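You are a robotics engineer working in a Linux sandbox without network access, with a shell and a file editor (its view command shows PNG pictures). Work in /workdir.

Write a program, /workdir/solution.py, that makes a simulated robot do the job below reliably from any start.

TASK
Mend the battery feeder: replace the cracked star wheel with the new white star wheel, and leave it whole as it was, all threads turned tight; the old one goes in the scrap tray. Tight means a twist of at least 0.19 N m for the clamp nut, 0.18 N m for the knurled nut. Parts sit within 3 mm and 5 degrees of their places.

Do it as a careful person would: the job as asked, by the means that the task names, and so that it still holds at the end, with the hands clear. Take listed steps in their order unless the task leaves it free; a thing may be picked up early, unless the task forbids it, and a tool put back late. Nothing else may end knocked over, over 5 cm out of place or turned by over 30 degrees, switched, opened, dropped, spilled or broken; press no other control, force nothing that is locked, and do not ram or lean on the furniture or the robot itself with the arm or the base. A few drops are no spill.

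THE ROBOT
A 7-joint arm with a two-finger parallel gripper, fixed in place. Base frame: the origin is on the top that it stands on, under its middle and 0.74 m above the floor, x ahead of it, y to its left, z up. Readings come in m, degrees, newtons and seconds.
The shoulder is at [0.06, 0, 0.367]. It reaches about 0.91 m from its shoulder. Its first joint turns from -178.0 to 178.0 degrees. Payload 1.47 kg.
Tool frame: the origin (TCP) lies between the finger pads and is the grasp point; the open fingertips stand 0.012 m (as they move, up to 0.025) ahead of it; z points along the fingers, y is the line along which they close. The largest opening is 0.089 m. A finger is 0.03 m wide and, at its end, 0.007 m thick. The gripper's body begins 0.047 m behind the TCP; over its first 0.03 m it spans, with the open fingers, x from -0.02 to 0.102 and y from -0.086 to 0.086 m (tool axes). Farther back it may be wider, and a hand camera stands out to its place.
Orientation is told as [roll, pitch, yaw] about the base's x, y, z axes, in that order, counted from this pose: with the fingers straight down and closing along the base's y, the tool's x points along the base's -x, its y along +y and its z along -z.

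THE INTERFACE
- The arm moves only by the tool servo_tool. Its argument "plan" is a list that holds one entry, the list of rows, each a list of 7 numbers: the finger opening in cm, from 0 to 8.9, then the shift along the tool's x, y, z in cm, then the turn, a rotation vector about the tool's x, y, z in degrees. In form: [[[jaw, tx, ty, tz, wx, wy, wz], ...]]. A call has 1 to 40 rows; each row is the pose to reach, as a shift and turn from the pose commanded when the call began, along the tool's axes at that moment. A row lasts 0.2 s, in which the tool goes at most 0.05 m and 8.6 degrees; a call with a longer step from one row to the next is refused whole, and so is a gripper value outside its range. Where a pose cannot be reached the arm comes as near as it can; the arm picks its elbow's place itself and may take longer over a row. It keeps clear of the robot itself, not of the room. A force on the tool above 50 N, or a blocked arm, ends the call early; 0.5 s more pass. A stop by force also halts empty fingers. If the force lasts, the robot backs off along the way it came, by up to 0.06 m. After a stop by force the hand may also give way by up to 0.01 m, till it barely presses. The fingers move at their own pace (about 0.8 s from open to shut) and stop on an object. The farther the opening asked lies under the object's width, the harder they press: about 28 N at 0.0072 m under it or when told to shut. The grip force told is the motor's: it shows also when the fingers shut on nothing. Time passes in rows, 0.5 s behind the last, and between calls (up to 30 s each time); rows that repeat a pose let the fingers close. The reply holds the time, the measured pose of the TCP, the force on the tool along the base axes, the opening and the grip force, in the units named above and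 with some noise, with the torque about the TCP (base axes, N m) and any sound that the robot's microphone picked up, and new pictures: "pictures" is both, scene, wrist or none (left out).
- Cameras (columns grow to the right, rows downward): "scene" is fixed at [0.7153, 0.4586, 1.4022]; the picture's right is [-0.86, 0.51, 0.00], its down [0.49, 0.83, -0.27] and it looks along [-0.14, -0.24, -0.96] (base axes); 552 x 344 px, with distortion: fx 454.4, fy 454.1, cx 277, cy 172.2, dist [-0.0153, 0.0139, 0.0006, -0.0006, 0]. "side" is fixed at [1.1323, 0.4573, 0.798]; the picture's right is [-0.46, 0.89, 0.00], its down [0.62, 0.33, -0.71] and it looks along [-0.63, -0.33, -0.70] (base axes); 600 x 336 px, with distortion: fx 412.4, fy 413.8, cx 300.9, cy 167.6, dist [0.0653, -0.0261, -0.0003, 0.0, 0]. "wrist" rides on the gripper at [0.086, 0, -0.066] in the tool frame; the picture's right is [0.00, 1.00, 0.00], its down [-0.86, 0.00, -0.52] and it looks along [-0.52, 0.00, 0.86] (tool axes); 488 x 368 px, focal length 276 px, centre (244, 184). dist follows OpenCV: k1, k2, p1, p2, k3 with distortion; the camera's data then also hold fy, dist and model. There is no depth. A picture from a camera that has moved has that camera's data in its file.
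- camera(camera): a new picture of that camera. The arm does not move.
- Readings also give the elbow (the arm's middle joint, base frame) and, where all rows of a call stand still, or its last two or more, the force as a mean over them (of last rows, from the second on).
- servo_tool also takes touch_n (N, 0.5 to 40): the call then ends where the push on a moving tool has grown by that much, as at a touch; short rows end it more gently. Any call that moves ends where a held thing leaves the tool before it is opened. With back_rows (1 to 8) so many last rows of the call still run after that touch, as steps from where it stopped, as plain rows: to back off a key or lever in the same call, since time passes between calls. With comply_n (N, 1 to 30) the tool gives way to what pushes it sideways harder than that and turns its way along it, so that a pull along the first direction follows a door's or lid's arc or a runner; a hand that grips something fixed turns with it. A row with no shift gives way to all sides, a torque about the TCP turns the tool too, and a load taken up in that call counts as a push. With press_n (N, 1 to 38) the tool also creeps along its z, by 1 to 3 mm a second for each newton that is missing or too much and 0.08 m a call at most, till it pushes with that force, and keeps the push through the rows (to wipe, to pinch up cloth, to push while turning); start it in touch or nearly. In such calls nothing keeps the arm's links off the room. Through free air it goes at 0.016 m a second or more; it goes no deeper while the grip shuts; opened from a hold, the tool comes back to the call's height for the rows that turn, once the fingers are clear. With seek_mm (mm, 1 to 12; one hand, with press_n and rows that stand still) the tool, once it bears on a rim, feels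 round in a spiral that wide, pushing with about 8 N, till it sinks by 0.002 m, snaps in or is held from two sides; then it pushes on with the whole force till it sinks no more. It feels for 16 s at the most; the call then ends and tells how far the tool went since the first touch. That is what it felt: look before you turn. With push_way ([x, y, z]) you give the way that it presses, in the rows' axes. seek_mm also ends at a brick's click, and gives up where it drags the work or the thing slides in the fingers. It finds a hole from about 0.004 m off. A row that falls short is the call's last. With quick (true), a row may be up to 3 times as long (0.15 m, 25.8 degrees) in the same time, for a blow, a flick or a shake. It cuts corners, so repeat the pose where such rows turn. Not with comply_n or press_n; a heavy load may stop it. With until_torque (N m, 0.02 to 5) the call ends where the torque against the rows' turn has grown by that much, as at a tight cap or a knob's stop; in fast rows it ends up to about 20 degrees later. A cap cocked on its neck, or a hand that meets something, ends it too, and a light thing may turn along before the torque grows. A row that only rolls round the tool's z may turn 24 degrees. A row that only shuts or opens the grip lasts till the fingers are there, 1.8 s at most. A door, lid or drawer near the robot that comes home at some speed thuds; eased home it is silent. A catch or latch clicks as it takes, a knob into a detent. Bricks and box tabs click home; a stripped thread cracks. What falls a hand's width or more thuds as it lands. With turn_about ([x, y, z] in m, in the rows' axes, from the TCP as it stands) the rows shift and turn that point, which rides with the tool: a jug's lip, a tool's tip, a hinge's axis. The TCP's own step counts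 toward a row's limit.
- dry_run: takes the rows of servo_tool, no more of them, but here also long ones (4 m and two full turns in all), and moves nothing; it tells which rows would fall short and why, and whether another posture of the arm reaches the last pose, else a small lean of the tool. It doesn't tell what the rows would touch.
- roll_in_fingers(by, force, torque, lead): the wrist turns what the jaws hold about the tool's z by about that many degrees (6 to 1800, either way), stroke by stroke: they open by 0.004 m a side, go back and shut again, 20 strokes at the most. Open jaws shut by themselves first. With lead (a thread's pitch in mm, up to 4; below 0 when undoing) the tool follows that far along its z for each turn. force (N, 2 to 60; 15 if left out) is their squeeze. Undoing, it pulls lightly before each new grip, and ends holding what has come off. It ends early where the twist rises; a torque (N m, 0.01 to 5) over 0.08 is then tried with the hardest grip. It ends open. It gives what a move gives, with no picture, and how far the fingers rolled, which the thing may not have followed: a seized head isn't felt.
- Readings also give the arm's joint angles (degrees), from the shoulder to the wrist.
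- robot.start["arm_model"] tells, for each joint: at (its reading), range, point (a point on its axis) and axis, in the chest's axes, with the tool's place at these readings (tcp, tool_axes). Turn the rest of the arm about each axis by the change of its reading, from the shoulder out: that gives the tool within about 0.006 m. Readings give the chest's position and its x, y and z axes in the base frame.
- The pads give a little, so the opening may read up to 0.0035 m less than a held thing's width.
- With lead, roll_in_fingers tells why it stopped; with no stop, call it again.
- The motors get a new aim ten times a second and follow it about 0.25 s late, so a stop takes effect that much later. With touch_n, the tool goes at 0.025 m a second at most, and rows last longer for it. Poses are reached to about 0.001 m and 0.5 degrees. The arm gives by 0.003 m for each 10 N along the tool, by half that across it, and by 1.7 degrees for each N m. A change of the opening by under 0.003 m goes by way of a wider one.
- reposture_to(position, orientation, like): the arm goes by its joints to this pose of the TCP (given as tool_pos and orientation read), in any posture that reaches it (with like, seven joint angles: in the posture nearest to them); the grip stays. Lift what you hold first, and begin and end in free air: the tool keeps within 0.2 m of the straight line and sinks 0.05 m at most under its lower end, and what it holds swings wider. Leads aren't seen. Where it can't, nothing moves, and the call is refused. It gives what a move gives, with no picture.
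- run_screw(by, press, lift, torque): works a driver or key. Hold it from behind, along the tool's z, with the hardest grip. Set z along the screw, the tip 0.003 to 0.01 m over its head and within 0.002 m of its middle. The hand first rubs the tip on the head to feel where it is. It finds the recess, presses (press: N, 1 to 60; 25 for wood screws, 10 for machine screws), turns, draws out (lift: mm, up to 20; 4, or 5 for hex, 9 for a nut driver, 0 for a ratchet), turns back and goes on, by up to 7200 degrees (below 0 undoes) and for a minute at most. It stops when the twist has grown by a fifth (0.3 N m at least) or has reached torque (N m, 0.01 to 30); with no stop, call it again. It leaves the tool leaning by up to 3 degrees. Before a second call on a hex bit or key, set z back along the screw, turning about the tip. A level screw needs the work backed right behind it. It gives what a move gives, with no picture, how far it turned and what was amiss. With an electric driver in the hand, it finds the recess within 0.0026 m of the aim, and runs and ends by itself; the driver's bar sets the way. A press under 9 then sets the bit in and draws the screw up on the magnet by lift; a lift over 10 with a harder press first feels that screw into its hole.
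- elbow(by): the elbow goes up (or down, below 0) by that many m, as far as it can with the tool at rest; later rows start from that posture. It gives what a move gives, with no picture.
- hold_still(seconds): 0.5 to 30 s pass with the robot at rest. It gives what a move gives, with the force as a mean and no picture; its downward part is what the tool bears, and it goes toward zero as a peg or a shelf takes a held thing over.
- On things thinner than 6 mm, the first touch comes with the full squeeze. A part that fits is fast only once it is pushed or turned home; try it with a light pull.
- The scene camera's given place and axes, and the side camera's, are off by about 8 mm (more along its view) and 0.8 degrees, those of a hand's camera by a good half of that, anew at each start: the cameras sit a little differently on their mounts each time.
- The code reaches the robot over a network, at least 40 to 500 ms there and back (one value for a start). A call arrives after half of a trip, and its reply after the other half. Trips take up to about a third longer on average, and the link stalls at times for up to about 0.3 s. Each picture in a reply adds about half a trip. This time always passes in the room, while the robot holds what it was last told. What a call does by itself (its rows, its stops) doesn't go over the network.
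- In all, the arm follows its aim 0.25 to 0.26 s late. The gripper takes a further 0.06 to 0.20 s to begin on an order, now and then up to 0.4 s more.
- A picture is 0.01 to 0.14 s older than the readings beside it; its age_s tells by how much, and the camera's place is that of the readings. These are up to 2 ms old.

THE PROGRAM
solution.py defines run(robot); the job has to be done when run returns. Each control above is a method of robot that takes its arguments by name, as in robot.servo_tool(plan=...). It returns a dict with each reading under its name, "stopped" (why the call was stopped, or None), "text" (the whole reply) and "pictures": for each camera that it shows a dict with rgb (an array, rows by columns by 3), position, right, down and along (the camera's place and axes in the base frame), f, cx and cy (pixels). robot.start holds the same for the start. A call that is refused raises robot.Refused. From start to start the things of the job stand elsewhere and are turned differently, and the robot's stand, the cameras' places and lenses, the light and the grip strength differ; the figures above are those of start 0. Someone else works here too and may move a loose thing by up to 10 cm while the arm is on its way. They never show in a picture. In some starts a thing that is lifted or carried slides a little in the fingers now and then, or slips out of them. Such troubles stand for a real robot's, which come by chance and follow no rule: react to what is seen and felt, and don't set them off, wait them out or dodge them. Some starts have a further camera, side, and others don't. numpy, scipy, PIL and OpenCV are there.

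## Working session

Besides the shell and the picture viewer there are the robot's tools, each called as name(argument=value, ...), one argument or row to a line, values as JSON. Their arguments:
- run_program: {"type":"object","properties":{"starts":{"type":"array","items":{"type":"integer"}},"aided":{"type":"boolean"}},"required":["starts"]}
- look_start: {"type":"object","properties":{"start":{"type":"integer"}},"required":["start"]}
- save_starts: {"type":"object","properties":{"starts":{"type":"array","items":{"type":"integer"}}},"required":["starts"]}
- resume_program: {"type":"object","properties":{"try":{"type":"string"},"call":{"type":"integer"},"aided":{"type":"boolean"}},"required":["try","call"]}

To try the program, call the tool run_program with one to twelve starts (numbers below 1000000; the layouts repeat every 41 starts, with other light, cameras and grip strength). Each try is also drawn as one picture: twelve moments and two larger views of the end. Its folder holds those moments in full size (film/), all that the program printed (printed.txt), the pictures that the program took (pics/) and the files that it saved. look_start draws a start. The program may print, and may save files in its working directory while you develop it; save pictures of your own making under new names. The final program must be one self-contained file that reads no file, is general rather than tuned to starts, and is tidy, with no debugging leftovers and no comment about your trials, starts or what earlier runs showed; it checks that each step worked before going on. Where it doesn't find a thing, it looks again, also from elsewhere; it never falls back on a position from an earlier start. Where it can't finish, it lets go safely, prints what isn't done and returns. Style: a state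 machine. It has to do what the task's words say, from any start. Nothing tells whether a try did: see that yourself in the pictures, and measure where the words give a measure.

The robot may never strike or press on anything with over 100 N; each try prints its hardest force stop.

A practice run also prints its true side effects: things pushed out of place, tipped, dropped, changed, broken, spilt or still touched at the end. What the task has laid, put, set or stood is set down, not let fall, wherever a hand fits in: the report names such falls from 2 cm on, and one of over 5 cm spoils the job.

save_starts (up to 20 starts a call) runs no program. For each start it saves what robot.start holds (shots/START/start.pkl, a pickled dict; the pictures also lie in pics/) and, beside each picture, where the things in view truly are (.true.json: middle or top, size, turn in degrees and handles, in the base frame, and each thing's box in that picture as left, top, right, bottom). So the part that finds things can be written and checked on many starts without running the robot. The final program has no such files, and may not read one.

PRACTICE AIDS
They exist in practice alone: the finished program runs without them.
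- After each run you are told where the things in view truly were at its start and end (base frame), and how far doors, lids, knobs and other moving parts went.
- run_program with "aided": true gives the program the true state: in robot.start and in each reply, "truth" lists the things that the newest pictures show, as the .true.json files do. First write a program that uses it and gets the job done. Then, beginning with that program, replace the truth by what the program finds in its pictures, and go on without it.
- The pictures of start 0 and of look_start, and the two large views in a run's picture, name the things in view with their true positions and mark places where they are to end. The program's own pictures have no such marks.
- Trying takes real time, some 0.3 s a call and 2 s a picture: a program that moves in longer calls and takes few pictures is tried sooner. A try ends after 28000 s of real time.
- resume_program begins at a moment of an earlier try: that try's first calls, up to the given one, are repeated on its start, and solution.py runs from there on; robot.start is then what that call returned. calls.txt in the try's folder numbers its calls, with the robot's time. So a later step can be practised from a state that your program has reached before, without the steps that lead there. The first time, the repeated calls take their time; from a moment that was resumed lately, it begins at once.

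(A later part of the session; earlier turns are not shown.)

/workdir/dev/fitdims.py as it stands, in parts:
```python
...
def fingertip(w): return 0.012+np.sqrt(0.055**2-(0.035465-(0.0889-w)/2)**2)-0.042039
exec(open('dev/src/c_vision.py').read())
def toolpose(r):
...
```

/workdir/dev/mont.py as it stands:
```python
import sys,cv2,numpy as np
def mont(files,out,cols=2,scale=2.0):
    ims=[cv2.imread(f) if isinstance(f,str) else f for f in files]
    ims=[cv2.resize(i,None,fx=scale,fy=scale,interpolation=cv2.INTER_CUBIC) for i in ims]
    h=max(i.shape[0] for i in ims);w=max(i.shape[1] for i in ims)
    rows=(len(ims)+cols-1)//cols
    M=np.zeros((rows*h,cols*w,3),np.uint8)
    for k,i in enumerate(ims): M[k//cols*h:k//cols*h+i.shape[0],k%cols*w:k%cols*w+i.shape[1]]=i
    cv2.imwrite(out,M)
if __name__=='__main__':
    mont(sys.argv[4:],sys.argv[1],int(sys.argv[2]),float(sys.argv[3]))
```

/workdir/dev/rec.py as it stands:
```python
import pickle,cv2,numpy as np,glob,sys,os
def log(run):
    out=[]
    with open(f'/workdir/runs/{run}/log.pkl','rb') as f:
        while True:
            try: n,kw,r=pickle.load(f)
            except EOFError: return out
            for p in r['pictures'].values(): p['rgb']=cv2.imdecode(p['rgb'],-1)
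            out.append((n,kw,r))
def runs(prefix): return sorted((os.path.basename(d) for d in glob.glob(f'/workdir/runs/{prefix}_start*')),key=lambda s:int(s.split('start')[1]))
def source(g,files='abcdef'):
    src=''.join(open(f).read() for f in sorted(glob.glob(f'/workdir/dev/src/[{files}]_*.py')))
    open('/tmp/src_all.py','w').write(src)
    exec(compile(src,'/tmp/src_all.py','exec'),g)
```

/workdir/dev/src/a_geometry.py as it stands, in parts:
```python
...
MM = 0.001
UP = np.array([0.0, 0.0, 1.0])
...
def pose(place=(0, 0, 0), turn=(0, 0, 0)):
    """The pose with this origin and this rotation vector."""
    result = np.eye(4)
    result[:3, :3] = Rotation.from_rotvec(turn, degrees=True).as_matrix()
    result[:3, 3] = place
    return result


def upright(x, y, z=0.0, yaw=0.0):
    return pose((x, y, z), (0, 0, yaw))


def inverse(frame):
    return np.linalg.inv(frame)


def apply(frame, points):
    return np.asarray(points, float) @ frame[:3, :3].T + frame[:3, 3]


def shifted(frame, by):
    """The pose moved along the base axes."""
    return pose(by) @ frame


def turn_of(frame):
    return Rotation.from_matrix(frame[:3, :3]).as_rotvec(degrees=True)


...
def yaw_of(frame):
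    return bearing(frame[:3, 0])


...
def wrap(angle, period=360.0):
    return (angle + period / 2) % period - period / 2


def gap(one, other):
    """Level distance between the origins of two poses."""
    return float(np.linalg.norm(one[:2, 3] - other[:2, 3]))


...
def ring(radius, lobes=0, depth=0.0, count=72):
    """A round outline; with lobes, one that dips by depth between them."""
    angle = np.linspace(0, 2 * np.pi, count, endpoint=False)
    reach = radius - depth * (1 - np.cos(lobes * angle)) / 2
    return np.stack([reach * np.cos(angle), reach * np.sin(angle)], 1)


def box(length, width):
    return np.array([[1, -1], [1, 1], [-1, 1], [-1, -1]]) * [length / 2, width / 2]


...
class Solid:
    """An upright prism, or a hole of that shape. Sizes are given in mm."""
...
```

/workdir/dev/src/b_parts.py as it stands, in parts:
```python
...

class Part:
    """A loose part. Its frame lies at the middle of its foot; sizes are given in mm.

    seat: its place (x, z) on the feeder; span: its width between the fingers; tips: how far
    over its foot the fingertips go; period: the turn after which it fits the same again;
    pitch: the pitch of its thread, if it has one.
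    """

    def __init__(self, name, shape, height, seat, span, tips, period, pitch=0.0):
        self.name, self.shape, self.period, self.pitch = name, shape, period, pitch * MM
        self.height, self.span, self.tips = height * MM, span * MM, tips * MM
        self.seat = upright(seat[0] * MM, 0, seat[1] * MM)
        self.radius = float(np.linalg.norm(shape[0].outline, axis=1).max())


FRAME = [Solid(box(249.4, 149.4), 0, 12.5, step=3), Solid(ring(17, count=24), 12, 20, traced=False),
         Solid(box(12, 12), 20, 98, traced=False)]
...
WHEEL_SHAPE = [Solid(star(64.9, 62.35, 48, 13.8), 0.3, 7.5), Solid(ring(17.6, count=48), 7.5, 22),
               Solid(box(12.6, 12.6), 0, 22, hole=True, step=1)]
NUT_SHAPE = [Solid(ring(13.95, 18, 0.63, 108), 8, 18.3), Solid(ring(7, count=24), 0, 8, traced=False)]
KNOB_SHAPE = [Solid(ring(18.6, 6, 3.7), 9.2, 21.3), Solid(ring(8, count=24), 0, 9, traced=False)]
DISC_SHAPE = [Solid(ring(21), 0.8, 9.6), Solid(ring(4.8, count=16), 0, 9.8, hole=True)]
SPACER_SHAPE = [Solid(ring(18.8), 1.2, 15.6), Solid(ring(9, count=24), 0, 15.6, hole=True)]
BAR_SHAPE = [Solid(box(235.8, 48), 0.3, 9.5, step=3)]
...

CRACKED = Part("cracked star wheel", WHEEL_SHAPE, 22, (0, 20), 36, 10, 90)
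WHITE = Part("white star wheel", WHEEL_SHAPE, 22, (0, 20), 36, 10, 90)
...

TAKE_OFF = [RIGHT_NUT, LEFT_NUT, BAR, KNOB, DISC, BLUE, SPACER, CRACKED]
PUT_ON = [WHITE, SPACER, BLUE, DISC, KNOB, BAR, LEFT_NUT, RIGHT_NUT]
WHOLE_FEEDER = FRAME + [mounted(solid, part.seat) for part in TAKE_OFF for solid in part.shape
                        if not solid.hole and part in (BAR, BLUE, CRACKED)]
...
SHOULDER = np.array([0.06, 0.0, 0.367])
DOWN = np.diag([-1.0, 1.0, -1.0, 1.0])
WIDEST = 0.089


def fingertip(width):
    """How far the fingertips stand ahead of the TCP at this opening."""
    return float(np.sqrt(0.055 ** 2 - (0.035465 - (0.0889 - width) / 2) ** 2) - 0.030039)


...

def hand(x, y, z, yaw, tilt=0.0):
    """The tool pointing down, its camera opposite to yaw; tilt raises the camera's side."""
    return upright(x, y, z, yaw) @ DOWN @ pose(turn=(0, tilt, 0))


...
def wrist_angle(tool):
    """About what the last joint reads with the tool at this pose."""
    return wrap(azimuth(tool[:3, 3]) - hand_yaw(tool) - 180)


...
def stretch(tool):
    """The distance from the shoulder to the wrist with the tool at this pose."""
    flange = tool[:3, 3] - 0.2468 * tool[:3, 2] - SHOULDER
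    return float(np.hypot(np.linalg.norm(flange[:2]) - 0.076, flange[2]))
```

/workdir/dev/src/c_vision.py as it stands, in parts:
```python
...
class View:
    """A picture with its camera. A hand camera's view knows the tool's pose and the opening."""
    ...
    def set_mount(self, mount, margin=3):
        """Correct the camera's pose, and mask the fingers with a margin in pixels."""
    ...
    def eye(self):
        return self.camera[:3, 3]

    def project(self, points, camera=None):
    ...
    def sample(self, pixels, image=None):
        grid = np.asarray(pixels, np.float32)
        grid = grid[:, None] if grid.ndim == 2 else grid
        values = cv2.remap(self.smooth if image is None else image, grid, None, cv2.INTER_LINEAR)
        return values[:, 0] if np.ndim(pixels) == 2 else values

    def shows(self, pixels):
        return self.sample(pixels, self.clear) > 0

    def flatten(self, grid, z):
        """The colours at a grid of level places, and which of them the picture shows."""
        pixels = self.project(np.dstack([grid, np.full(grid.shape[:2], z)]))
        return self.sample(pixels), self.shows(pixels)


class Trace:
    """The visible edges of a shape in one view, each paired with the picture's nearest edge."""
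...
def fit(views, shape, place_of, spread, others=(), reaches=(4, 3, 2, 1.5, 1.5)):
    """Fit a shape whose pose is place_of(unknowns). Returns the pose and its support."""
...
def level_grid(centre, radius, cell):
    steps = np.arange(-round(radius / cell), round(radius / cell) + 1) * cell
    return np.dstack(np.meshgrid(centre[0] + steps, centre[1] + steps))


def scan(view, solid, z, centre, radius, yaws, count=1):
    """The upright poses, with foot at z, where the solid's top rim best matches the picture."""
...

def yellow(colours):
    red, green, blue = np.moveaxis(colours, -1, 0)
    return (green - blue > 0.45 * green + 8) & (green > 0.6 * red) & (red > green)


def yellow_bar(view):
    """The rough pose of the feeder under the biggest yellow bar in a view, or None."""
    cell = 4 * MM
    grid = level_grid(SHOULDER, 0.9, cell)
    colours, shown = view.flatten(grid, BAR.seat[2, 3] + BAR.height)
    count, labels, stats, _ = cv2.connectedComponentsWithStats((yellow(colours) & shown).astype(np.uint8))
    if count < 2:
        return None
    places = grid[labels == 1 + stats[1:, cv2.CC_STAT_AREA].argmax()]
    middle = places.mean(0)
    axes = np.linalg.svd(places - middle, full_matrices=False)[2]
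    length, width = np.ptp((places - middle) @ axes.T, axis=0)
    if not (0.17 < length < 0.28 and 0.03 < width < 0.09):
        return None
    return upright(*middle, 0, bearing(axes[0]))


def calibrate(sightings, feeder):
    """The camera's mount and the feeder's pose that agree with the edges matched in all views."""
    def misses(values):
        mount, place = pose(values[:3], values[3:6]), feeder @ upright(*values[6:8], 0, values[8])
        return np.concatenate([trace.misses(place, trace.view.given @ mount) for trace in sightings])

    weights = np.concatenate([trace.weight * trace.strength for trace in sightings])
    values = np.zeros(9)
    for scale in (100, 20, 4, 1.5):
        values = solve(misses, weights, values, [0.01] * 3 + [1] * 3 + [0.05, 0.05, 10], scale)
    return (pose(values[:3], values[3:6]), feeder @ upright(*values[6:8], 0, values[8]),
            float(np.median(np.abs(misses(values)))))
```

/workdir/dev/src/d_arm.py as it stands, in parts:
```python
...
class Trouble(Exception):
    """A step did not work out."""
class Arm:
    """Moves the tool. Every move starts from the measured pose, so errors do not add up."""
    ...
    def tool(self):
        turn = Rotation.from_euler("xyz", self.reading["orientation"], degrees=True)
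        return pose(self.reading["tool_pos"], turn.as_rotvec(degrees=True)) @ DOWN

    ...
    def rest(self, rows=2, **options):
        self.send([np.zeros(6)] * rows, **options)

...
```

```bash
cd /workdir; cat > dev/evalcal.py <<'E'
import sys,time; sys.path.insert(0,'/workdir/dev')
import rec; rec.source(globals())
def true_feeder(L):
    for n,kw,r in L:
        for t in r.get('truth',[]):
            if t['name']=='guard bar':
                R=upright(0,0,0,round(t['yaw']/45)*45); c=np.round(apply(inverse(R),[*t['centre'][:2],0]),2); return R@pose(c)
def views(L): return [View(r['pictures']['wrist'],Arm(type('R',(),{'start':r})).tool,r['width']) for n,kw,r in L[1:] if 'wrist' in r['pictures']]
FREE=[.01]*3+[2]*3
def sight(view,feeder,wide):
    if wide:
        f=scan(view,BAR_SHAPE[0],0.115,feeder[:2,3],wide,yaw_of(feeder)+np.arange(-6,7,1.5))[0]; feeder=shifted(f,(0,0,-.115))
    f,s=fit([view],WHOLE_FEEDER,lambda v:feeder@pose(v[:3],v[3:]),FREE,reaches=(8,6,4,3,2,1.5) if wide else (4,2,1.5))
    return Trace(view,WHOLE_FEEDER,f,(),1.5),f,s
if __name__=='__main__':
  for run in rec.runs('013')[int(sys.argv[1])::2]:
    L=rec.log(run); T=true_feeder(L); V=views(L); t0=time.time()
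    feeder=yellow_bar(View(L[0][2]['pictures']['scene'])); 
    if abs(wrap(yaw_of(feeder)-yaw_of(T)))>90: feeder=feeder@upright(0,0,0,180)
    S=[sight(v,feeder,.05) for v in V[:4]]
    M,F,m=calibrate([s[0] for s in S],feeder); err=lambda F:(np.round((inverse(T)@F)[:2,3]*1000,2).tolist(),round(wrap(yaw_of(F)-yaw_of(T)),2))
    print(run,'high',[round(s[2],2) for s in S],err(F),round(m,2),np.round(M[:3,3]*1000,1),np.round(turn_of(M),2),round(time.time()-t0,1))
    for v in V: v.set_mount(M)
    S2=[sight(v,F,0) for v in V[4:]]
    for name,use in (('1st',S2[0:8:2]),('2nd',S2[1:8:2])):
        M2,F2,m=calibrate([s[0] for s in S+use],feeder); print('   ',name,[round(s[2],2) for s in use],err(F2),round(m,2),np.round(M2[:3,3]*1000,1),np.round(turn_of(M2),2))
    E=[]
    for v in V:
        v.set_mount(M2); f,s=fit([v],WHOLE_FEEDER,lambda y:F2@upright(*y),[.002,.002,.002,1],reaches=(2,1.5)); E.append((inverse(T)@f)[:3,3]*1000)
    np.set_printoptions(linewidth=200,suppress=True); print(np.round(np.array(E).T,1))
E
python3 dev/evalcal.py 0 > /tmp/o0 & python3 dev/evalcal.py 1 > /tmp/o1; wait; cat /tmp/o0; grep -v '^ *\[' /tmp/o1
```

```text
013_start0 high [0.93, 0.9, 0.89, 0.89] ([0.32, -0.36], 0.2) 0.18 [ 1.6  1.  -7.9] [0.16 0.03 0.23] 1.8
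    1st [0.87, 0.87, 0.89, 0.9] ([0.14, -0.31], 0.69) 0.2 [ 0.6  0.6 -8.1] [ 0.09  0.32 -0.19]
    2nd [0.87, 0.87, 0.89, 0.9] ([0.14, -0.3], 0.73) 0.2 [ 0.6  0.6 -8.1] [ 0.09  0.34 -0.22]
[[ 0.4  0.1  0.2  0.5 -0.  -0.   0.1  0.1  0.   0.   0.   0.   0.7 -0.4  0.8]
 [-0.1 -0.3 -0.3 -0.3 -0.2 -0.2 -0.4 -0.4 -0.2 -0.3 -0.4 -0.4 -0.3 -0.5  0.8]
 [-0.2  0.1 -0.   0.  -0.  -0.   0.3  0.3  0.   0.  -0.3 -0.3  0.3  0.3 -0.1]]
013_start4 high [0.93, 0.92, 0.92, 0.91] ([0.35, -0.41], -0.25) 0.16 [-0.3  2.3 -4.4] [ 0.22 -0.26  0.16] 2.1
    1st [0.9, 0.9, 0.9, 0.94] ([0.37, -0.39], -0.02) 0.17 [-0.4  1.9 -4.7] [ 0.15 -0.16 -0.08]
    2nd [0.9, 0.9, 0.9, 0.94] ([0.34, -0.37], 0.11) 0.17 [-0.6  1.9 -4.8] [ 0.15 -0.09 -0.19]
[[ 0.4  0.3  0.2  0.4  0.3  0.3  0.4  0.4  0.4  0.4  0.3  0.2  0.5  0.6  0.3]
 [-0.4 -0.4 -0.4 -0.5 -0.4 -0.3 -0.4 -0.3 -0.4 -0.4 -0.3 -0.2  0.  -0.3 -0.6]
 [ 0.4  0.2 -0.   0.   0.   0.1  0.1  0.1 -0.2 -0.2 -0.1 -0.2 -0.1  0.1 -0. ]]
013_start9 high [0.88, 0.9, 0.88, 0.87] ([0.54, -0.42], -0.97) 0.21 [4.4 7.9 9.6] [ 0.14 -0.41  0.18] 2.3
    1st [0.85, 0.86, 0.89, 0.89] ([0.41, -0.32], 0.73) 0.25 [1.9 6.9 9.3] [-0.03  0.51 -1.28]
    2nd [0.85, 0.86, 0.89, 0.89] ([0.4, -0.34], 0.33) 0.25 [2.5 7.  9.3] [-0.01  0.29 -0.94]
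[[ 0.8  0.5  0.3  0.7  0.4  0.5  0.   0.1  0.2  0.2  0.3  0.3  0.2  0.2  0.4]
 [-0.3 -0.3 -0.3 -0.4 -0.2 -0.2 -0.4 -0.4 -0.1 -0.2 -0.4 -0.3 -0.4 -0.2 -0.3]
 [-0.3 -0.2  0.3  0.1  0.4  0.3  0.2  0.2 -0.2 -0.3 -0.2 -0.2 -0.1  0.4  0.5]]
013_start14 high [0.91, 0.92, 0.9, 0.88] ([-0.3, 0.79], 0.37) 0.22 [-6.   6.4  4. ] [-0.24  0.75  0.08] 1.9
    1st [0.84, 0.86, 0.89, 0.92] ([0.07, -0.09], -1.63) 0.27 [-3.1  5.7  3.8] [-0.35 -0.31  1.79]
    2nd [0.83, 0.86, 0.88, 0.92] ([0.09, -0.08], -1.62) 0.26 [-3.1  5.7  3.8] [-0.35 -0.31  1.78]
[[ 0.1  0.  -0.1 -0.1  0.1  0.2  0.3  0.3  0.1  0.1  0.1  0.1  0.6  1.5 -0.4]
 [ 0.2  0.2  0.3  0.  -0.1 -0.1 -0.3 -0.3 -0.2 -0.3 -0.2 -0.2 -0.1 -0.6  0. ]
 [-0.1 -0.1 -0.3  0.1  0.3  0.2 -0.3 -0.3  0.1  0.1 -0.2 -0.3 -0.  -1.4  0.3]]
013_start26 high [0.88, 0.63, 0.43, 0.91] ([0.65, 0.81], -0.28) 0.27 [ 2.9  1.8 11.1] [-0.14  0.48  0.24] 1.6
    1st [0.9, 0.89, 0.86, 0.86] ([0.48, 0.16], 0.94) 0.26 [ 1.1  1.7 11.1] [-0.16  1.14 -0.82]
    2nd [0.9, 0.89, 0.86, 0.85] ([0.47, 0.19], 0.92) 0.26 [ 1.1  1.7 11.1] [-0.16  1.13 -0.79]
[[ 0.7  0.4  0.8  0.7  0.4  0.4  0.5  0.5  0.4  0.3  0.2  0.2  0.6  0.7  0.5]
 [ 0.2  0.3  0.4  0.3  0.2  0.2  0.2  0.2  0.2  0.2 -0.  -0.   0.2  0.4  0.2]
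 [ 0.1  0.2 -0.2 -0.4 -0.  -0.1 -0.1 -0.1  0.2  0.1 -0.1 -0.1 -0.  -0.2 -0.1]]
013_start3 high [0.76, 0.79, 0.82, 0.81] ([0.15, -0.77], -0.28) 0.35 [3.3 3.2 3.3] [ 0.32  0.02 -0.45] 1.7
    1st [0.84, 0.81, 0.76, 0.76] ([0.01, -0.77], 0.38) 0.39 [2.6 2.3 2.6] [ 0.14  0.33 -1.04]
    2nd [0.84, 0.81, 0.76, 0.77] ([0.02, -0.78], 0.33) 0.38 [2.6 2.3 2.6] [ 0.14  0.31 -0.98]
013_start5 high [0.81, 0.84, 0.83, 0.76] ([0.27, -0.1], -0.3) 0.34 [2.4 6.3 8.3] [ 0.4  -0.66 -0.1 ] 1.9
    1st [0.78, 0.81, 0.84, 0.81] ([0.23, -0.0], -0.55) 0.38 [2.6 4.8 7.5] [ 0.14 -0.77  0.1 ]
    2nd [0.78, 0.81, 0.84, 0.81] ([0.22, -0.0], -0.47) 0.38 [2.5 4.8 7.5] [ 0.14 -0.73  0.03]
013_start11 high [0.93, 0.91, 0.91, 0.9] ([-0.48, 0.03], 0.11) 0.16 [-1.3 -3.2 -1.7] [-0.41  0.34 -0.22] 1.6
    1st [0.87, 0.89, 0.89, 0.93] ([-0.41, 0.12], 0.07) 0.19 [-1.1 -3.9 -1.8] [-0.51  0.3  -0.2 ]
    2nd [0.87, 0.89, 0.89, 0.93] ([-0.41, 0.12], 0.13) 0.19 [-1.2 -3.9 -1.8] [-0.51  0.33 -0.25]
013_start18 high [0.93, 0.45, 0.92, 0.91] ([-0.07, 0.5], 0.36) 0.17 [-2.8  1.2  5.9] [0.4  0.11 0.11] 1.6
    1st [0.9, 0.89, 0.92, 0.93] ([-0.3, 0.35], -2.28) 0.22 [1.3 0.  5.8] [ 0.23 -1.27  2.36]
    2nd [0.9, 0.89, 0.92, 0.93] ([-0.27, 0.33], -2.36) 0.22 [ 1.4 -0.   5.8] [ 0.23 -1.31  2.42]
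013_start35 high [0.92, 0.91, 0.9, 0.87] ([-0.13, -0.68], 0.22) 0.18 [-0.9 -3.1 -5.8] [0.16 0.51 0.23] 1.7
    1st [0.89, 0.86, 0.92, 0.91] ([-0.1, -0.6], 0.42) 0.2 [-0.8 -3.4 -5.9] [0.11 0.56 0.05]
    2nd [0.89, 0.86, 0.92, 0.91] ([-0.15, -0.61], 0.3) 0.19 [-0.6 -3.4 -5.9] [0.11 0.5  0.15]
```

```bash
cd /workdir; cat > dev/evalmap.py <<'E'
import sys; sys.path.insert(0,'/workdir/dev')
from evalcal import *
from mont import mont
def tint(c):
    c=np.log(c+6); return np.stack([c[...,1],c[...,0]-c[...,1],c[...,2]-c[...,1]],-1)
ims=[]
for run in rec.runs('013'):
    L=rec.log(run); T=true_feeder(L); V=views(L)[:4]
    S=[sight(v,T,.05) for v in V]; M,F,m=calibrate([s[0] for s in S if s[2]>.7],T)
    g=level_grid((0,0),.6,.004)[65:-20]; G=apply(F,np.dstack([g,0*g[...,0]]))[...,:2]
    near=(abs(g[...,0])<.2)&(abs(g[...,1])<.13)&((abs(g[...,0])>.14)|(abs(g[...,1])>.09))
    free=np.zeros(g.shape[:2],int); mos=np.zeros(g.shape[:2]+(3,)); cnt=free*0
    for v in V:
        v.set_mount(M); c,sh=v.flatten(G,0); t=tint(cv2.GaussianBlur(c,(0,0),.7)); ref=np.median(t[near&sh],0); d=t-ref
        ok=sh&(abs(d[...,0])<.4)&(abs(d[...,1])<.05)&(abs(d[...,2])<.07); free+=ok; mos+=c*sh[...,None]; cnt+=sh
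        if v is V[0]: first=np.clip(128+d*[200,600,600],0,255)*sh[...,None]
        print(run,np.round(ref,2),end=' ')
    print()
    mos=mos/np.maximum(cnt,1)[...,None]
    ims+=[mos[::-1,:,::-1].astype(np.uint8),first[::-1].astype(np.uint8),np.dstack([np.minimum(free*128,255)]*2+[(cnt==0)*90+np.minimum(free*128,165)])[::-1].astype(np.uint8)]
mont(ims,'v/m.png',6,1.0)
E
python3 dev/evalmap.py
```

```text
013_start0 [ 4.67  0.2  -0.28] 013_start0 [ 4.69  0.2  -0.28] 013_start0 [ 4.87  0.2  -0.28] 013_start0 [ 4.79  0.2  -0.27] 
013_start3 [ 4.64  0.18 -0.25] 013_start3 [ 4.62  0.18 -0.27] 013_start3 [ 4.72  0.18 -0.26] 013_start3 [ 4.65  0.19 -0.26] 
013_start4 [ 4.61  0.18 -0.31] 013_start4 [ 4.64  0.18 -0.31] 013_start4 [ 4.57  0.18 -0.32] 013_start4 [ 4.63  0.18 -0.3 ] 
013_start5 [ 4.91  0.15 -0.26] 013_start5 [ 4.88  0.15 -0.26] 013_start5 [ 5.02  0.14 -0.25] 013_start5 [ 4.94  0.14 -0.25] 
013_start9 [ 5.16  0.15 -0.27] 013_start9 [ 5.02  0.16 -0.28] 013_start9 [ 5.06  0.15 -0.28] 013_start9 [ 5.06  0.15 -0.26] 
013_start11 [ 4.79  0.16 -0.25] 013_start11 [ 4.87  0.15 -0.24] 013_start11 [ 4.8   0.15 -0.25] 013_start11 [ 4.88  0.15 -0.24] 
013_start14 [ 5.    0.21 -0.31] 013_start14 [ 4.92  0.21 -0.31] 013_start14 [ 5.02  0.2  -0.31] 013_start14 [ 5.03  0.19 -0.29] 
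013_start18 [ 4.74  0.2  -0.26] 013_start18 [ 4.6   0.2  -0.27] 013_start18 [ 4.73  0.19 -0.27] 013_start18 [ 4.81  0.19 -0.26] 
013_start26 [ 4.68  0.16 -0.27] 013_start26 [ 4.66  0.17 -0.28] 013_start26 [ 4.64  0.17 -0.28] 013_start26 [ 4.62  0.17 -0.27] 
013_start35 [ 4.65  0.19 -0.26] 013_start35 [ 4.68  0.19 -0.26] 013_start35 [ 4.63  0.19 -0.26] 013_start35 [ 4.71  0.19 -0.25] 
```

View /workdir/v/m.png

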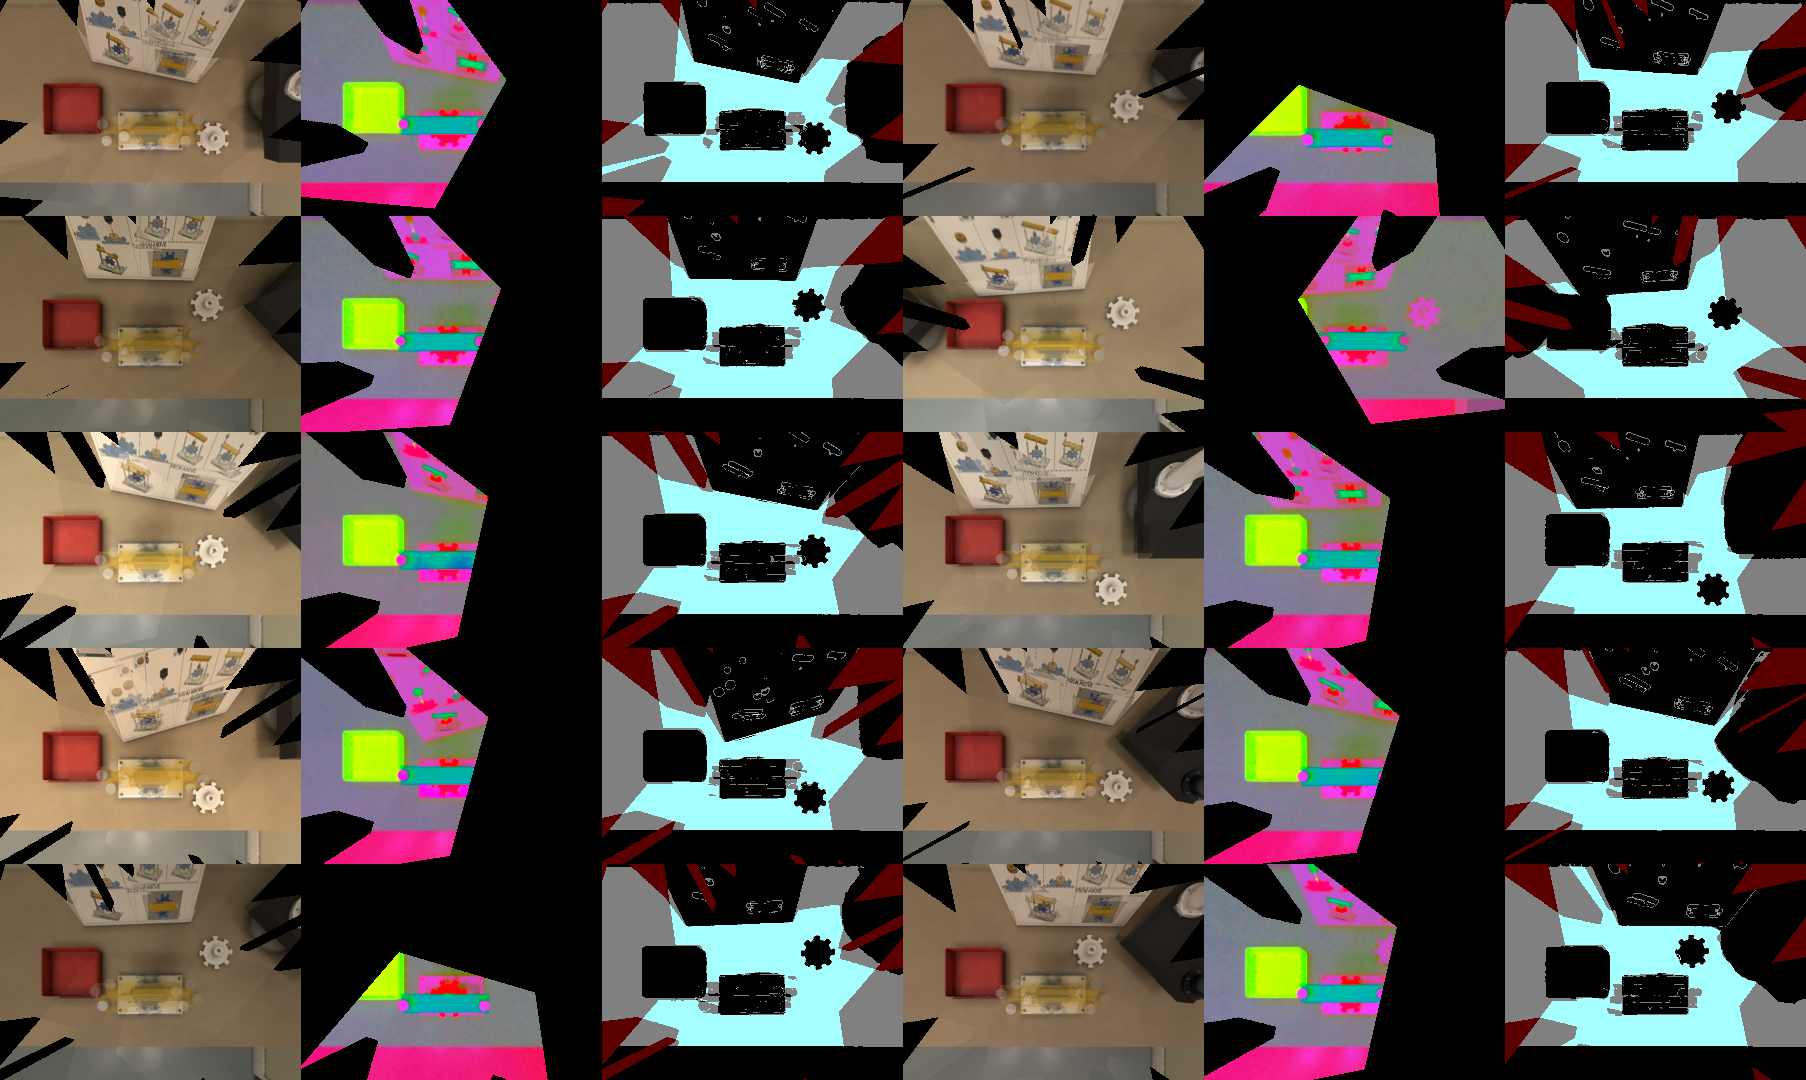

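```bash
cd /workdir; python3 - <<'E'
p='dev/src/b_parts.py'; s=open(p).read()
a=s.index('class Part:'); b=s.index('FRAME = [')
s=s[:a]+'''class Thing:
    """A loose thing. Its frame lies at the middle of its foot.

    colour: bounds on its lightness, redness and blueness as against the table's;
    period: the turn after which it fits the same again (0 if it is round).
    """

    def __init__(self, name, shape, colour, period):
        self.name, self.shape, self.colour, self.period = name, shape, np.array(colour), period
        self.radius = float(np.linalg.norm(shape[0].outline, axis=1).max())

    def yaws(self):
        """Enough turns to try when looking for its outline."""
        period = 45 if self.shape is WHEEL_SHAPE else self.period or 1
        return np.arange(0, period, min(6, np.degrees(3 * MM / self.radius)))


class Part(Thing):
    """A part of the feeder. Sizes are given in mm.

    seat: its place (x, z) on the feeder; span: its width between the fingers; tips: how far
    over its foot the fingertips go; pitch: the pitch of its thread, if it has one.
    """

    def __init__(self, name, shape, colour, period, seat, span, tips, pitch=0.0):
        super().__init__(name, shape, colour, period)
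        self.span, self.tips, self.pitch = span * MM, tips * MM, pitch * MM
        self.seat = upright(seat[0] * MM, 0, seat[1] * MM)
        self.stud_top = (135 if seat[1] > 100 else 98) * MM
        self.opening = self.span + 14 * MM

    def grip(self, yaw, tilt=0.0):
        """The tool's pose in the part's frame when it holds the part."""
        sine, cosine = np.sin(np.radians(tilt)), np.cos(np.radians(tilt))
        z = self.tips + fingertip(self.span) * cosine + 15 * MM * sine
        return upright(0, 0, 0, yaw) @ hand(10 * MM * sine, 0, z, 0, tilt)


'''+s[b:]
a=s.index('CRACKED = Part'); b=s.index('TAKE_OFF =')
s=s[:a]+'''TRAY_SHAPE = [Solid(box(199, 179), 0, 35, hole=True, step=3), Solid(box(200, 180), 0, 4, traced=False)]
TRAY_SHAPE += [Solid(box(*size), 0, 35, at, traced=False) for side in (-1, 1)
               for size, at in (((200, 3), (0, side * 88.5)), ((3, 180), (side * 98.5, 0)))]

TAN = [(-0.9, 0.7), (-0.1, 0.2), (-0.6, -0.08)]
PALE = [(0.0, 2.0), (-0.25, 0.0), (0.03, 0.4)]
AZURE = [(-2.0, 1.0), (-2.0, -0.25), (0.35, 2.0)]
GOLD = [(-1.5, 1.0), (-0.15, 0.5), (-3.0, -0.35)]
BLACK = [(-4.0, -0.3), (-0.35, 0.1), (-0.1, 0.5)]
STEEL = [(-0.9, 2.0), (-0.35, 0.02), (-0.08, 0.5)]
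RED = [(-2.5, 0.3), (0.35, 2.5), (-0.3, 0.6)]

TRAY = Thing("scrap tray", TRAY_SHAPE, RED, 180)
CRACKED = Part("cracked star wheel", WHEEL_SHAPE, TAN, 90, (0, 20), 36, 10)
WHITE = Part("white star wheel", WHEEL_SHAPE, PALE, 90, (0, 20), 36, 10)
SPACER = Part("spacer", SPACER_SHAPE, BLACK, 0, (0, 42), 38, 3)
BLUE = Part("blue star wheel", WHEEL_SHAPE, AZURE, 90, (0, 58), 36, 10)
DISC = Part("clamp disc", DISC_SHAPE, GOLD, 0, (0, 80), 42, 1.8)
KNOB = Part("clamp nut", KNOB_SHAPE, BLACK, 60, (0, 90.5), 36, 5, pitch=1.25)
BAR = Part("guard bar", BAR_SHAPE, GOLD, 180, (0, 115), 48, 1.2)
LEFT_NUT = Part("left knurled nut", NUT_SHAPE, STEEL, 20, (-102, 125), 28, 3.5, pitch=1.0)
RIGHT_NUT = Part("right knurled nut", NUT_SHAPE, STEEL, 20, (102, 125), 28, 3.5, pitch=1.0)

'''+s[b:]
s=s.replace('''WIDEST = 0.089
''','''WIDEST = 0.089
STAND = [Solid(box(300, 370), 0, 110, (0, 38), traced=False), Solid(ring(75), 0, 450, (60, 0), traced=False),
         Solid(ring(45), 0, 1000, (-90, 170), traced=False)]
''')
s=s.replace('''def hand(x, y''','''def hand_points(width):
    """Points on the underside of the fingers, the gripper's body, the camera and the wrist."""
    tip, half = fingertip(width) / MM, width / 2 / MM
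    fingers = [(x, side * (half + out), tip - back) for x in (-15, -5, 5, 15) for side in (-1, 1)
               for out, back in ((1, 0), (8, 0), (13, 20), (24, 38), (34, 50), (44, 62))]
    body = [(x, y, -47) for x in range(-20, 41, 10) for y in range(-60, 61, 10)]
    camera = [(x, y, -47) for x in range(42, 103, 10) for y in range(-24, 25, 12)]
    wrist = [(x, y, -z) for z in (100, 150, 200) for x, y in ring(60, count=24)]
    return np.array(fingers + body + camera + wrist) * MM


def hand(x, y''')
open(p,'w').write(s)
p='dev/src/c_vision.py'; s=open(p).read()
s=s.replace("BAR.seat[2, 3] + BAR.height","BAR.seat[2, 3] + BAR_SHAPE[0].top")
s=s.replace('''def yellow(colours):''','''def tint(colours):
    """Lightness, redness and blueness, on a scale where the light's own colour only adds."""
    red, green, blue = np.moveaxis(np.log(colours + 6), -1, 0)
    return np.stack([green, red - green, blue - green], -1)


def yellow(colours):''')
s=s.replace('''def calibrate(sightings''','''def sight_feeder(view, rough, radius):
    """The whole feeder's edges in a view that may be off by the radius, or None."""
    starts = [rough]
    if radius:
        yaws = yaw_of(rough) + np.arange(-6, 7, 1.5)
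        bars = scan(view, BAR_SHAPE[0], BAR.seat[2, 3], rough[:2, 3], radius, yaws, 3)
        starts = [bar @ inverse(BAR.seat) for bar in bars]
    for start in starts:
        frame, support = fit([view], WHOLE_FEEDER, lambda v: start @ pose(v[:3], v[3:]),
                             [0.01] * 3 + [2] * 3, reaches=(8, 6, 4, 3, 2, 1.5))
        if support > 0.68:
            return Trace(view, WHOLE_FEEDER, frame, (), 1.5)
    return None


def calibrate(sightings''')
open(p,'w').write(s)
E
cat > dev/src/e_bench.py <<'E'


# ---------------------------------------------------------------- the workbench

class Bench:
    """The table's surface, the feeder's pose and the place of every thing that is not held.

    Maps lie in the feeder's frame, turned so that +y is the back, where the leaflet leans.
    """
    CELL = 3 * MM
    HALF = 200
    LEAFLET_SLOPE, LEAFLET_TOP = 2.0, 0.275

    def __init__(self, feeder, views):
        self.feeder = feeder
        self.local = level_grid((0, 0), self.HALF * self.CELL, self.CELL)
        beyond = np.abs(self.local).__sub__((0.125, 0.075)).max(2)
        beside = (beyond > 0.015) & (beyond < 0.06)
        self.table = np.zeros(beyond.shape, bool)
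        tints = []
        for view in views:
            colours, shown = view.flatten(self.to_base(self.local), 0.0)
            seen = tint(cv2.GaussianBlur(colours, (0, 0), 0.9))
            tints.append(np.median(seen[beside & shown], 0))
            self.table |= shown & (np.abs(seen - tints[-1]) < (0.45, 0.05, 0.07)).all(2)
        self.table_tint = np.median(tints, 0)
        self.table = self.opened(self.table, 3)
        if np.percentile(self.local[self.table][:, 1], (2, 98)).sum() < 0:
            self.feeder, self.table = feeder @ upright(0, 0, 0, 180), self.table[::-1, ::-1].copy()
        self.places = {part: self.feeder @ part.seat for part in TAKE_OFF}
        self.fitted = set(TAKE_OFF)
        self.spots = {}
        self.fixtures = np.zeros(self.table.shape, np.float32)

    def map_fixtures(self):
        """Take what stands unexplained behind the feeder for the leaflet, and add the stand."""
        known = self.relief(self.things()) > 0
        self.table |= self.grown(known, 0.009) > 0
        behind = self.opened(~self.table & (self.local[..., 1] > 0.1), 11)
        depth = np.zeros(self.table.shape, np.float32)
        for row in range(1, len(depth)):
            depth[row] = (depth[row - 1] + self.CELL) * behind[row]
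        leaflet = cv2.dilate(depth, np.ones((1, 15), np.uint8)) * self.LEAFLET_SLOPE
        self.fixtures = np.maximum(np.minimum(leaflet, self.LEAFLET_TOP), self.relief([(STAND, np.eye(4))]))

    @staticmethod
    def opened(mask, cells):
        return cv2.morphologyEx(mask.astype(np.uint8), cv2.MORPH_OPEN, np.ones((cells, cells), np.uint8)) > 0

    def grown(self, image, by):
        size = 2 * round(by / self.CELL) + 1
        return cv2.dilate(image.astype(np.float32), cv2.getStructuringElement(cv2.MORPH_ELLIPSE, (size, size)))

    def to_base(self, places):
        return places @ self.feeder[:2, :2].T + self.feeder[:2, 3]

    def cells(self, points):
        """Column and row of points of the base frame."""
        local = (points[..., :2] - self.feeder[:2, 3]) @ self.feeder[:2, :2]
        return np.clip(np.round(local / self.CELL).astype(np.int32) + self.HALF, 0, 2 * self.HALF)

    def read(self, image, points):
        cells = self.cells(points)
        return image[cells[..., 1], cells[..., 0]]

    def things(self, without=None):
        """Shape and pose of the feeder's frame and of every thing at rest."""
        return [(FRAME, self.feeder)] + [(thing.shape, place) for thing, place in self.places.items()
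                                         if thing is not without]

    def relief(self, things):
        heights = np.zeros(self.table.shape, np.float32)
        rims = [apply(place, [(*corner, z) for z in (solid.foot, solid.top) for corner in solid.outline])
                for shape, place in things for solid in shape if not solid.hole]
        for rim in sorted(rims, key=lambda points: points[:, 2].max()):
            cv2.fillPoly(heights, [cv2.convexHull(self.cells(rim))], float(rim[:, 2].max()))
        return heights

    def heights(self, without=None):
        return np.maximum(self.fixtures, self.relief(self.things(without)))

    # ------------------------------------------------------------ seeing

    def tint_of(self, view, thing, place):
        solid = thing.shape[0]
        points = apply(place, np.c_[0.7 * solid.points, np.full(len(solid.points), solid.top)])
        pixels = view.project(points)
        shown = view.shows(pixels)
        if shown.mean() < 0.3:
            return np.full(3, np.nan)
        return np.median(tint(view.sample(pixels[shown])), 0) - self.table_tint

    def has_colour(self, view, thing, place):
        seen = self.tint_of(view, thing, place)
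        return bool(((seen > thing.colour[:, 0]) & (seen < thing.colour[:, 1])).all())

    def spot(self, view, thing, centre, radius, z=0.0):
        """The pose of a thing that stands upright at this height near the centre, or None."""
        others = self.things(thing)
        taken = [place for other, place in self.places.items()
                 if other is not thing and other is not TRAY and abs(place[2, 3] - z) < 5 * MM]
        best, least = None, 0.55
        for start in scan(view, thing.shape[0], z, centre, radius, thing.yaws(), 6):
            if any(gap(start, place) < 0.012 for place in taken) or not self.has_colour(view, thing, start):
                continue
            place, support = fit([view], thing.shape, lambda v: start @ upright(v[0], v[1], 0, v[2]),
                                 (0.003, 0.003, 6), others)
            if support > least:
                best, least = place, support
        if best is None or thing.shape is not WHEEL_SHAPE:
            return best
        return max((best, best @ upright(0, 0, 0, 45)),
                   key=lambda place: Trace(view, WHEEL_SHAPE[2:], place, (), 2).support(place))

    def note(self, thing, place):
        """Record a thing's place, with the turn nearest to the one that it had."""
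        if thing in self.places and thing.period:
            turn = yaw_of(self.places[thing]) - yaw_of(place)
            place = place @ upright(0, 0, 0, thing.period * round(turn / thing.period))
        self.places[thing] = place

    def feeder_in(self, view, held=()):
        """The feeder's pose as this view shows it, which takes out the arm's own error there."""
        others = self.things()[1:] + list(held)
        return fit([view], FRAME, lambda v: self.feeder @ upright(v[0], v[1], 0, v[2]),
                   (0.15 * MM, 0.15 * MM, 0.05), others, (2, 1.5))[0]

    # ------------------------------------------------------------ planning

    def effort(self, tool, width, maps):
        """How awkward a pose of the tool is; infinite if it cannot be taken."""
        wrist = abs(wrist_angle(tool))
        if wrist > 160 or stretch(tool) > 0.632 or gap(tool, pose(SHOULDER)) < 0.2:
            return np.inf
        points = apply(tool, hand_points(width))
        close, wide = (np.min(points[:, 2] - self.read(heights, points)) for heights in maps)
        if close < -1 * MM:
            return np.inf
        return (wrist / 160) ** 4 + 2.0 * (wide < -1 * MM) + 20 * max(0.0, stretch(tool) - 0.6)

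    def maps(self, without=None):
        """Height maps with a narrow and with a wide berth."""
        heights = self.heights(without)
        return self.grown(heights, 0.003), self.grown(heights, 0.009)

    def headroom(self, path, points):
        """The lowest height of the TCP at which points that ride with it clear all on this path."""
        heights = np.maximum(self.grown(self.heights(), 0.018), 0.04)
        riders = [apply(tool, points) - tool[2, 3] * UP for tool in path]
        return max(float(np.max(self.read(heights, rider) - rider[:, 2])) for rider in riders) + 0.018

    def choose_spot(self, part):
        """Reserve a free place on the table, near the part's seat, where the hand has room."""
        self.spots.pop(part, None)
        things = self.things(part) + [(other.shape, spot) for other, spot in self.spots.items()]
        heights = np.maximum(self.fixtures, self.relief(things))
        free = (self.table & (heights == 0)).astype(np.uint8)
        room = cv2.distanceTransform(free, cv2.DIST_L2, 5) * self.CELL
        places = self.to_base(self.local[::3, ::3].reshape(-1, 2))
        home = (self.feeder @ part.seat)[:2, 3]
        options = []
        for yaw in yaw_of(self.feeder) + (np.arange(0, 180, 30) if part is BAR else np.zeros(1)):
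            if part is BAR:
                spine = np.outer(np.linspace(-0.1, 0.1, 9), upright(0, 0, 0, yaw)[:2, 0])
                spare = self.read(room, places[:, None] + spine).min(1) - 0.024
            else:
                spare = self.read(room, places) - part.radius
            cost = np.linalg.norm(places - home, axis=1) + 6 * np.maximum(0, 0.035 - spare)
            reach = np.linalg.norm(places - SHOULDER[:2], axis=1)
            usable = np.flatnonzero((spare > 0.012) & (reach > 0.25) & (reach < 0.68))
            options += [(cost[k], *places[k], yaw) for k in usable]
        maps = self.grown(heights, 0.009), self.grown(heights, 0.021)
        for _, x, y, yaw in sorted(options)[:400]:
            spot = upright(x, y, 0, yaw)
            turns = (0, 180) if part is BAR else range(0, 360, 45)
            if sum(self.effort(spot @ part.grip(turn), part.opening, maps) < 3 for turn in turns) > len(turns) // 4:
                self.spots[part] = spot
                return spot
        raise Trouble(f"there is no room to put the {part.name} down")
E
sed -i 's/np.abs(self.local).__sub__((0.125, 0.075)).max(2)/(np.abs(self.local) - (0.125, 0.075)).max(2)/' dev/src/e_bench.py
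cat > dev/evalbench.py <<'E'
import sys; sys.path.insert(0,'/workdir/dev')
from evalcal import *
from mont import mont
ims=[]
for run in rec.runs('013'):
    t0=time.time(); L=rec.log(run); T=true_feeder(L); V=views(L)[:4]
    rough=yellow_bar(View(L[0][2]['pictures']['scene']))
    S=[sight_feeder(v,rough,.05) for v in V]; M,F,m=calibrate([s for s in S if s],rough)
    for v in V: v.set_mount(M)
    B=Bench(F,V); o=[]
    for th in (TRAY,WHITE):
        for v in V:
            p=B.spot(v,th,F[:2,3],.45)
            if p is not None:
                B.note(th,p); o.append((np.round(p[:2,3],3).tolist(),round(yaw_of(p)%90),np.round(B.tint_of(v,th,p),2).tolist())); break
    t1=time.time(); B.map_fixtures()
    for part in (BAR,BLUE,DISC,KNOB,SPACER,RIGHT_NUT,LEFT_NUT): B.choose_spot(part)
    print(run,[s is not None for s in S],round(wrap(yaw_of(B.feeder)-yaw_of(T))),o,round(t1-t0,1),round(time.time()-t1,1))
    H=B.heights(); im=np.dstack([B.table*90]*3).astype(np.uint8); im[H>0]=cv2.applyColorMap(np.clip(H*800,0,255).astype(np.uint8),2)[H>0]
    im[B.relief([(p.shape,s) for p,s in B.spots.items()])>0]=(255,255,255)
    r=np.linalg.norm(B.to_base(B.local)-SHOULDER[:2],axis=2); im[abs(r-.68)<.002]=(0,255,0)
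    ims.append(im[90:-30][::-1].copy())
mont(ims,'v/m.png',4,1.0)
E
python3 dev/evalbench.py
```

```text
013_start0 [True, True, True, True] 0 [([0.788, 0.054], 0, [-0.9200000166893005, 0.8600000143051147, 0.10999999940395355]), ([0.256, 0.16], 89, [0.4300000071525574, -0.09000000357627869, 0.15000000596046448])] 17.0 0.4
013_start3 [True, True, True, True] 0 [([0.661, -0.454], 45, [-0.7099999785423279, 0.6899999976158142, 0.12999999523162842]), ([0.247, -0.052], 18, [0.3700000047683716, -0.09000000357627869, 0.14000000059604645])] 17.1 0.5
013_start4 [True, True, True, True] 0 [([0.523, 0.661], 45, [-0.8600000143051147, 0.8500000238418579, 0.10000000149011612]), ([0.218, 0.245], 56, [0.44999998807907104, -0.09000000357627869, 0.14000000059604645])] 16.6 0.4
013_start5 [True, True, True, True] 0 [([0.187, -0.185], 44, [-0.949999988079071, 0.8600000143051147, 0.10999999940395355]), ([0.617, -0.547], 78, [0.38999998569488525, -0.07999999821186066, 0.14000000059604645])] 27.2 0.5
013_start9 [True, True, True, True] -1 [([0.44, 0.7], 44, [-0.6800000071525574, 0.800000011920929, 0.11999999731779099]), ([0.049, 0.389], 74, [0.3700000047683716, -0.07999999821186066, 0.15000000596046448])] 16.1 0.3
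013_start11 [True, True, True, True] 0 [([0.689, 0.148], 0, [-0.8500000238418579, 0.8100000023841858, 0.10999999940395355]), ([0.174, 0.335], 89, [0.5, -0.09000000357627869, 0.14000000059604645])] 16.5 1.2
013_start14 [True, True, True, True] 0 [([0.839, 0.199], 0, [-0.7900000214576721, 0.800000011920929, 0.10999999940395355]), ([0.323, 0.353], 1, [0.4099999964237213, -0.09000000357627869, 0.15000000596046448])] 16.0 2.1
013_start18 [True, True, True, True] 1 [([0.452, 0.595], 46, [-0.8399999737739563, 0.8299999833106995, 0.10999999940395355]), ([-0.003, 0.291], 50, [0.3100000023841858, -0.09000000357627869, 0.15000000596046448])] 16.4 0.5
013_start26 [True, False, True, True] 0 [([0.681, -0.419], 45, [-0.6700000166893005, 0.7300000190734863, 0.12999999523162842]), ([0.253, -0.089], 70, [0.3700000047683716, -0.09000000357627869, 0.15000000596046448])] 17.0 0.6
013_start35 [True, True, True, True] 0 [([0.416, 0.628], 45, [-0.800000011920929, 0.8100000023841858, 0.10000000149011612]), ([0.175, 0.261], 69, [0.3700000047683716, -0.07999999821186066, 0.11999999731779099])] 16.3 0.6
```

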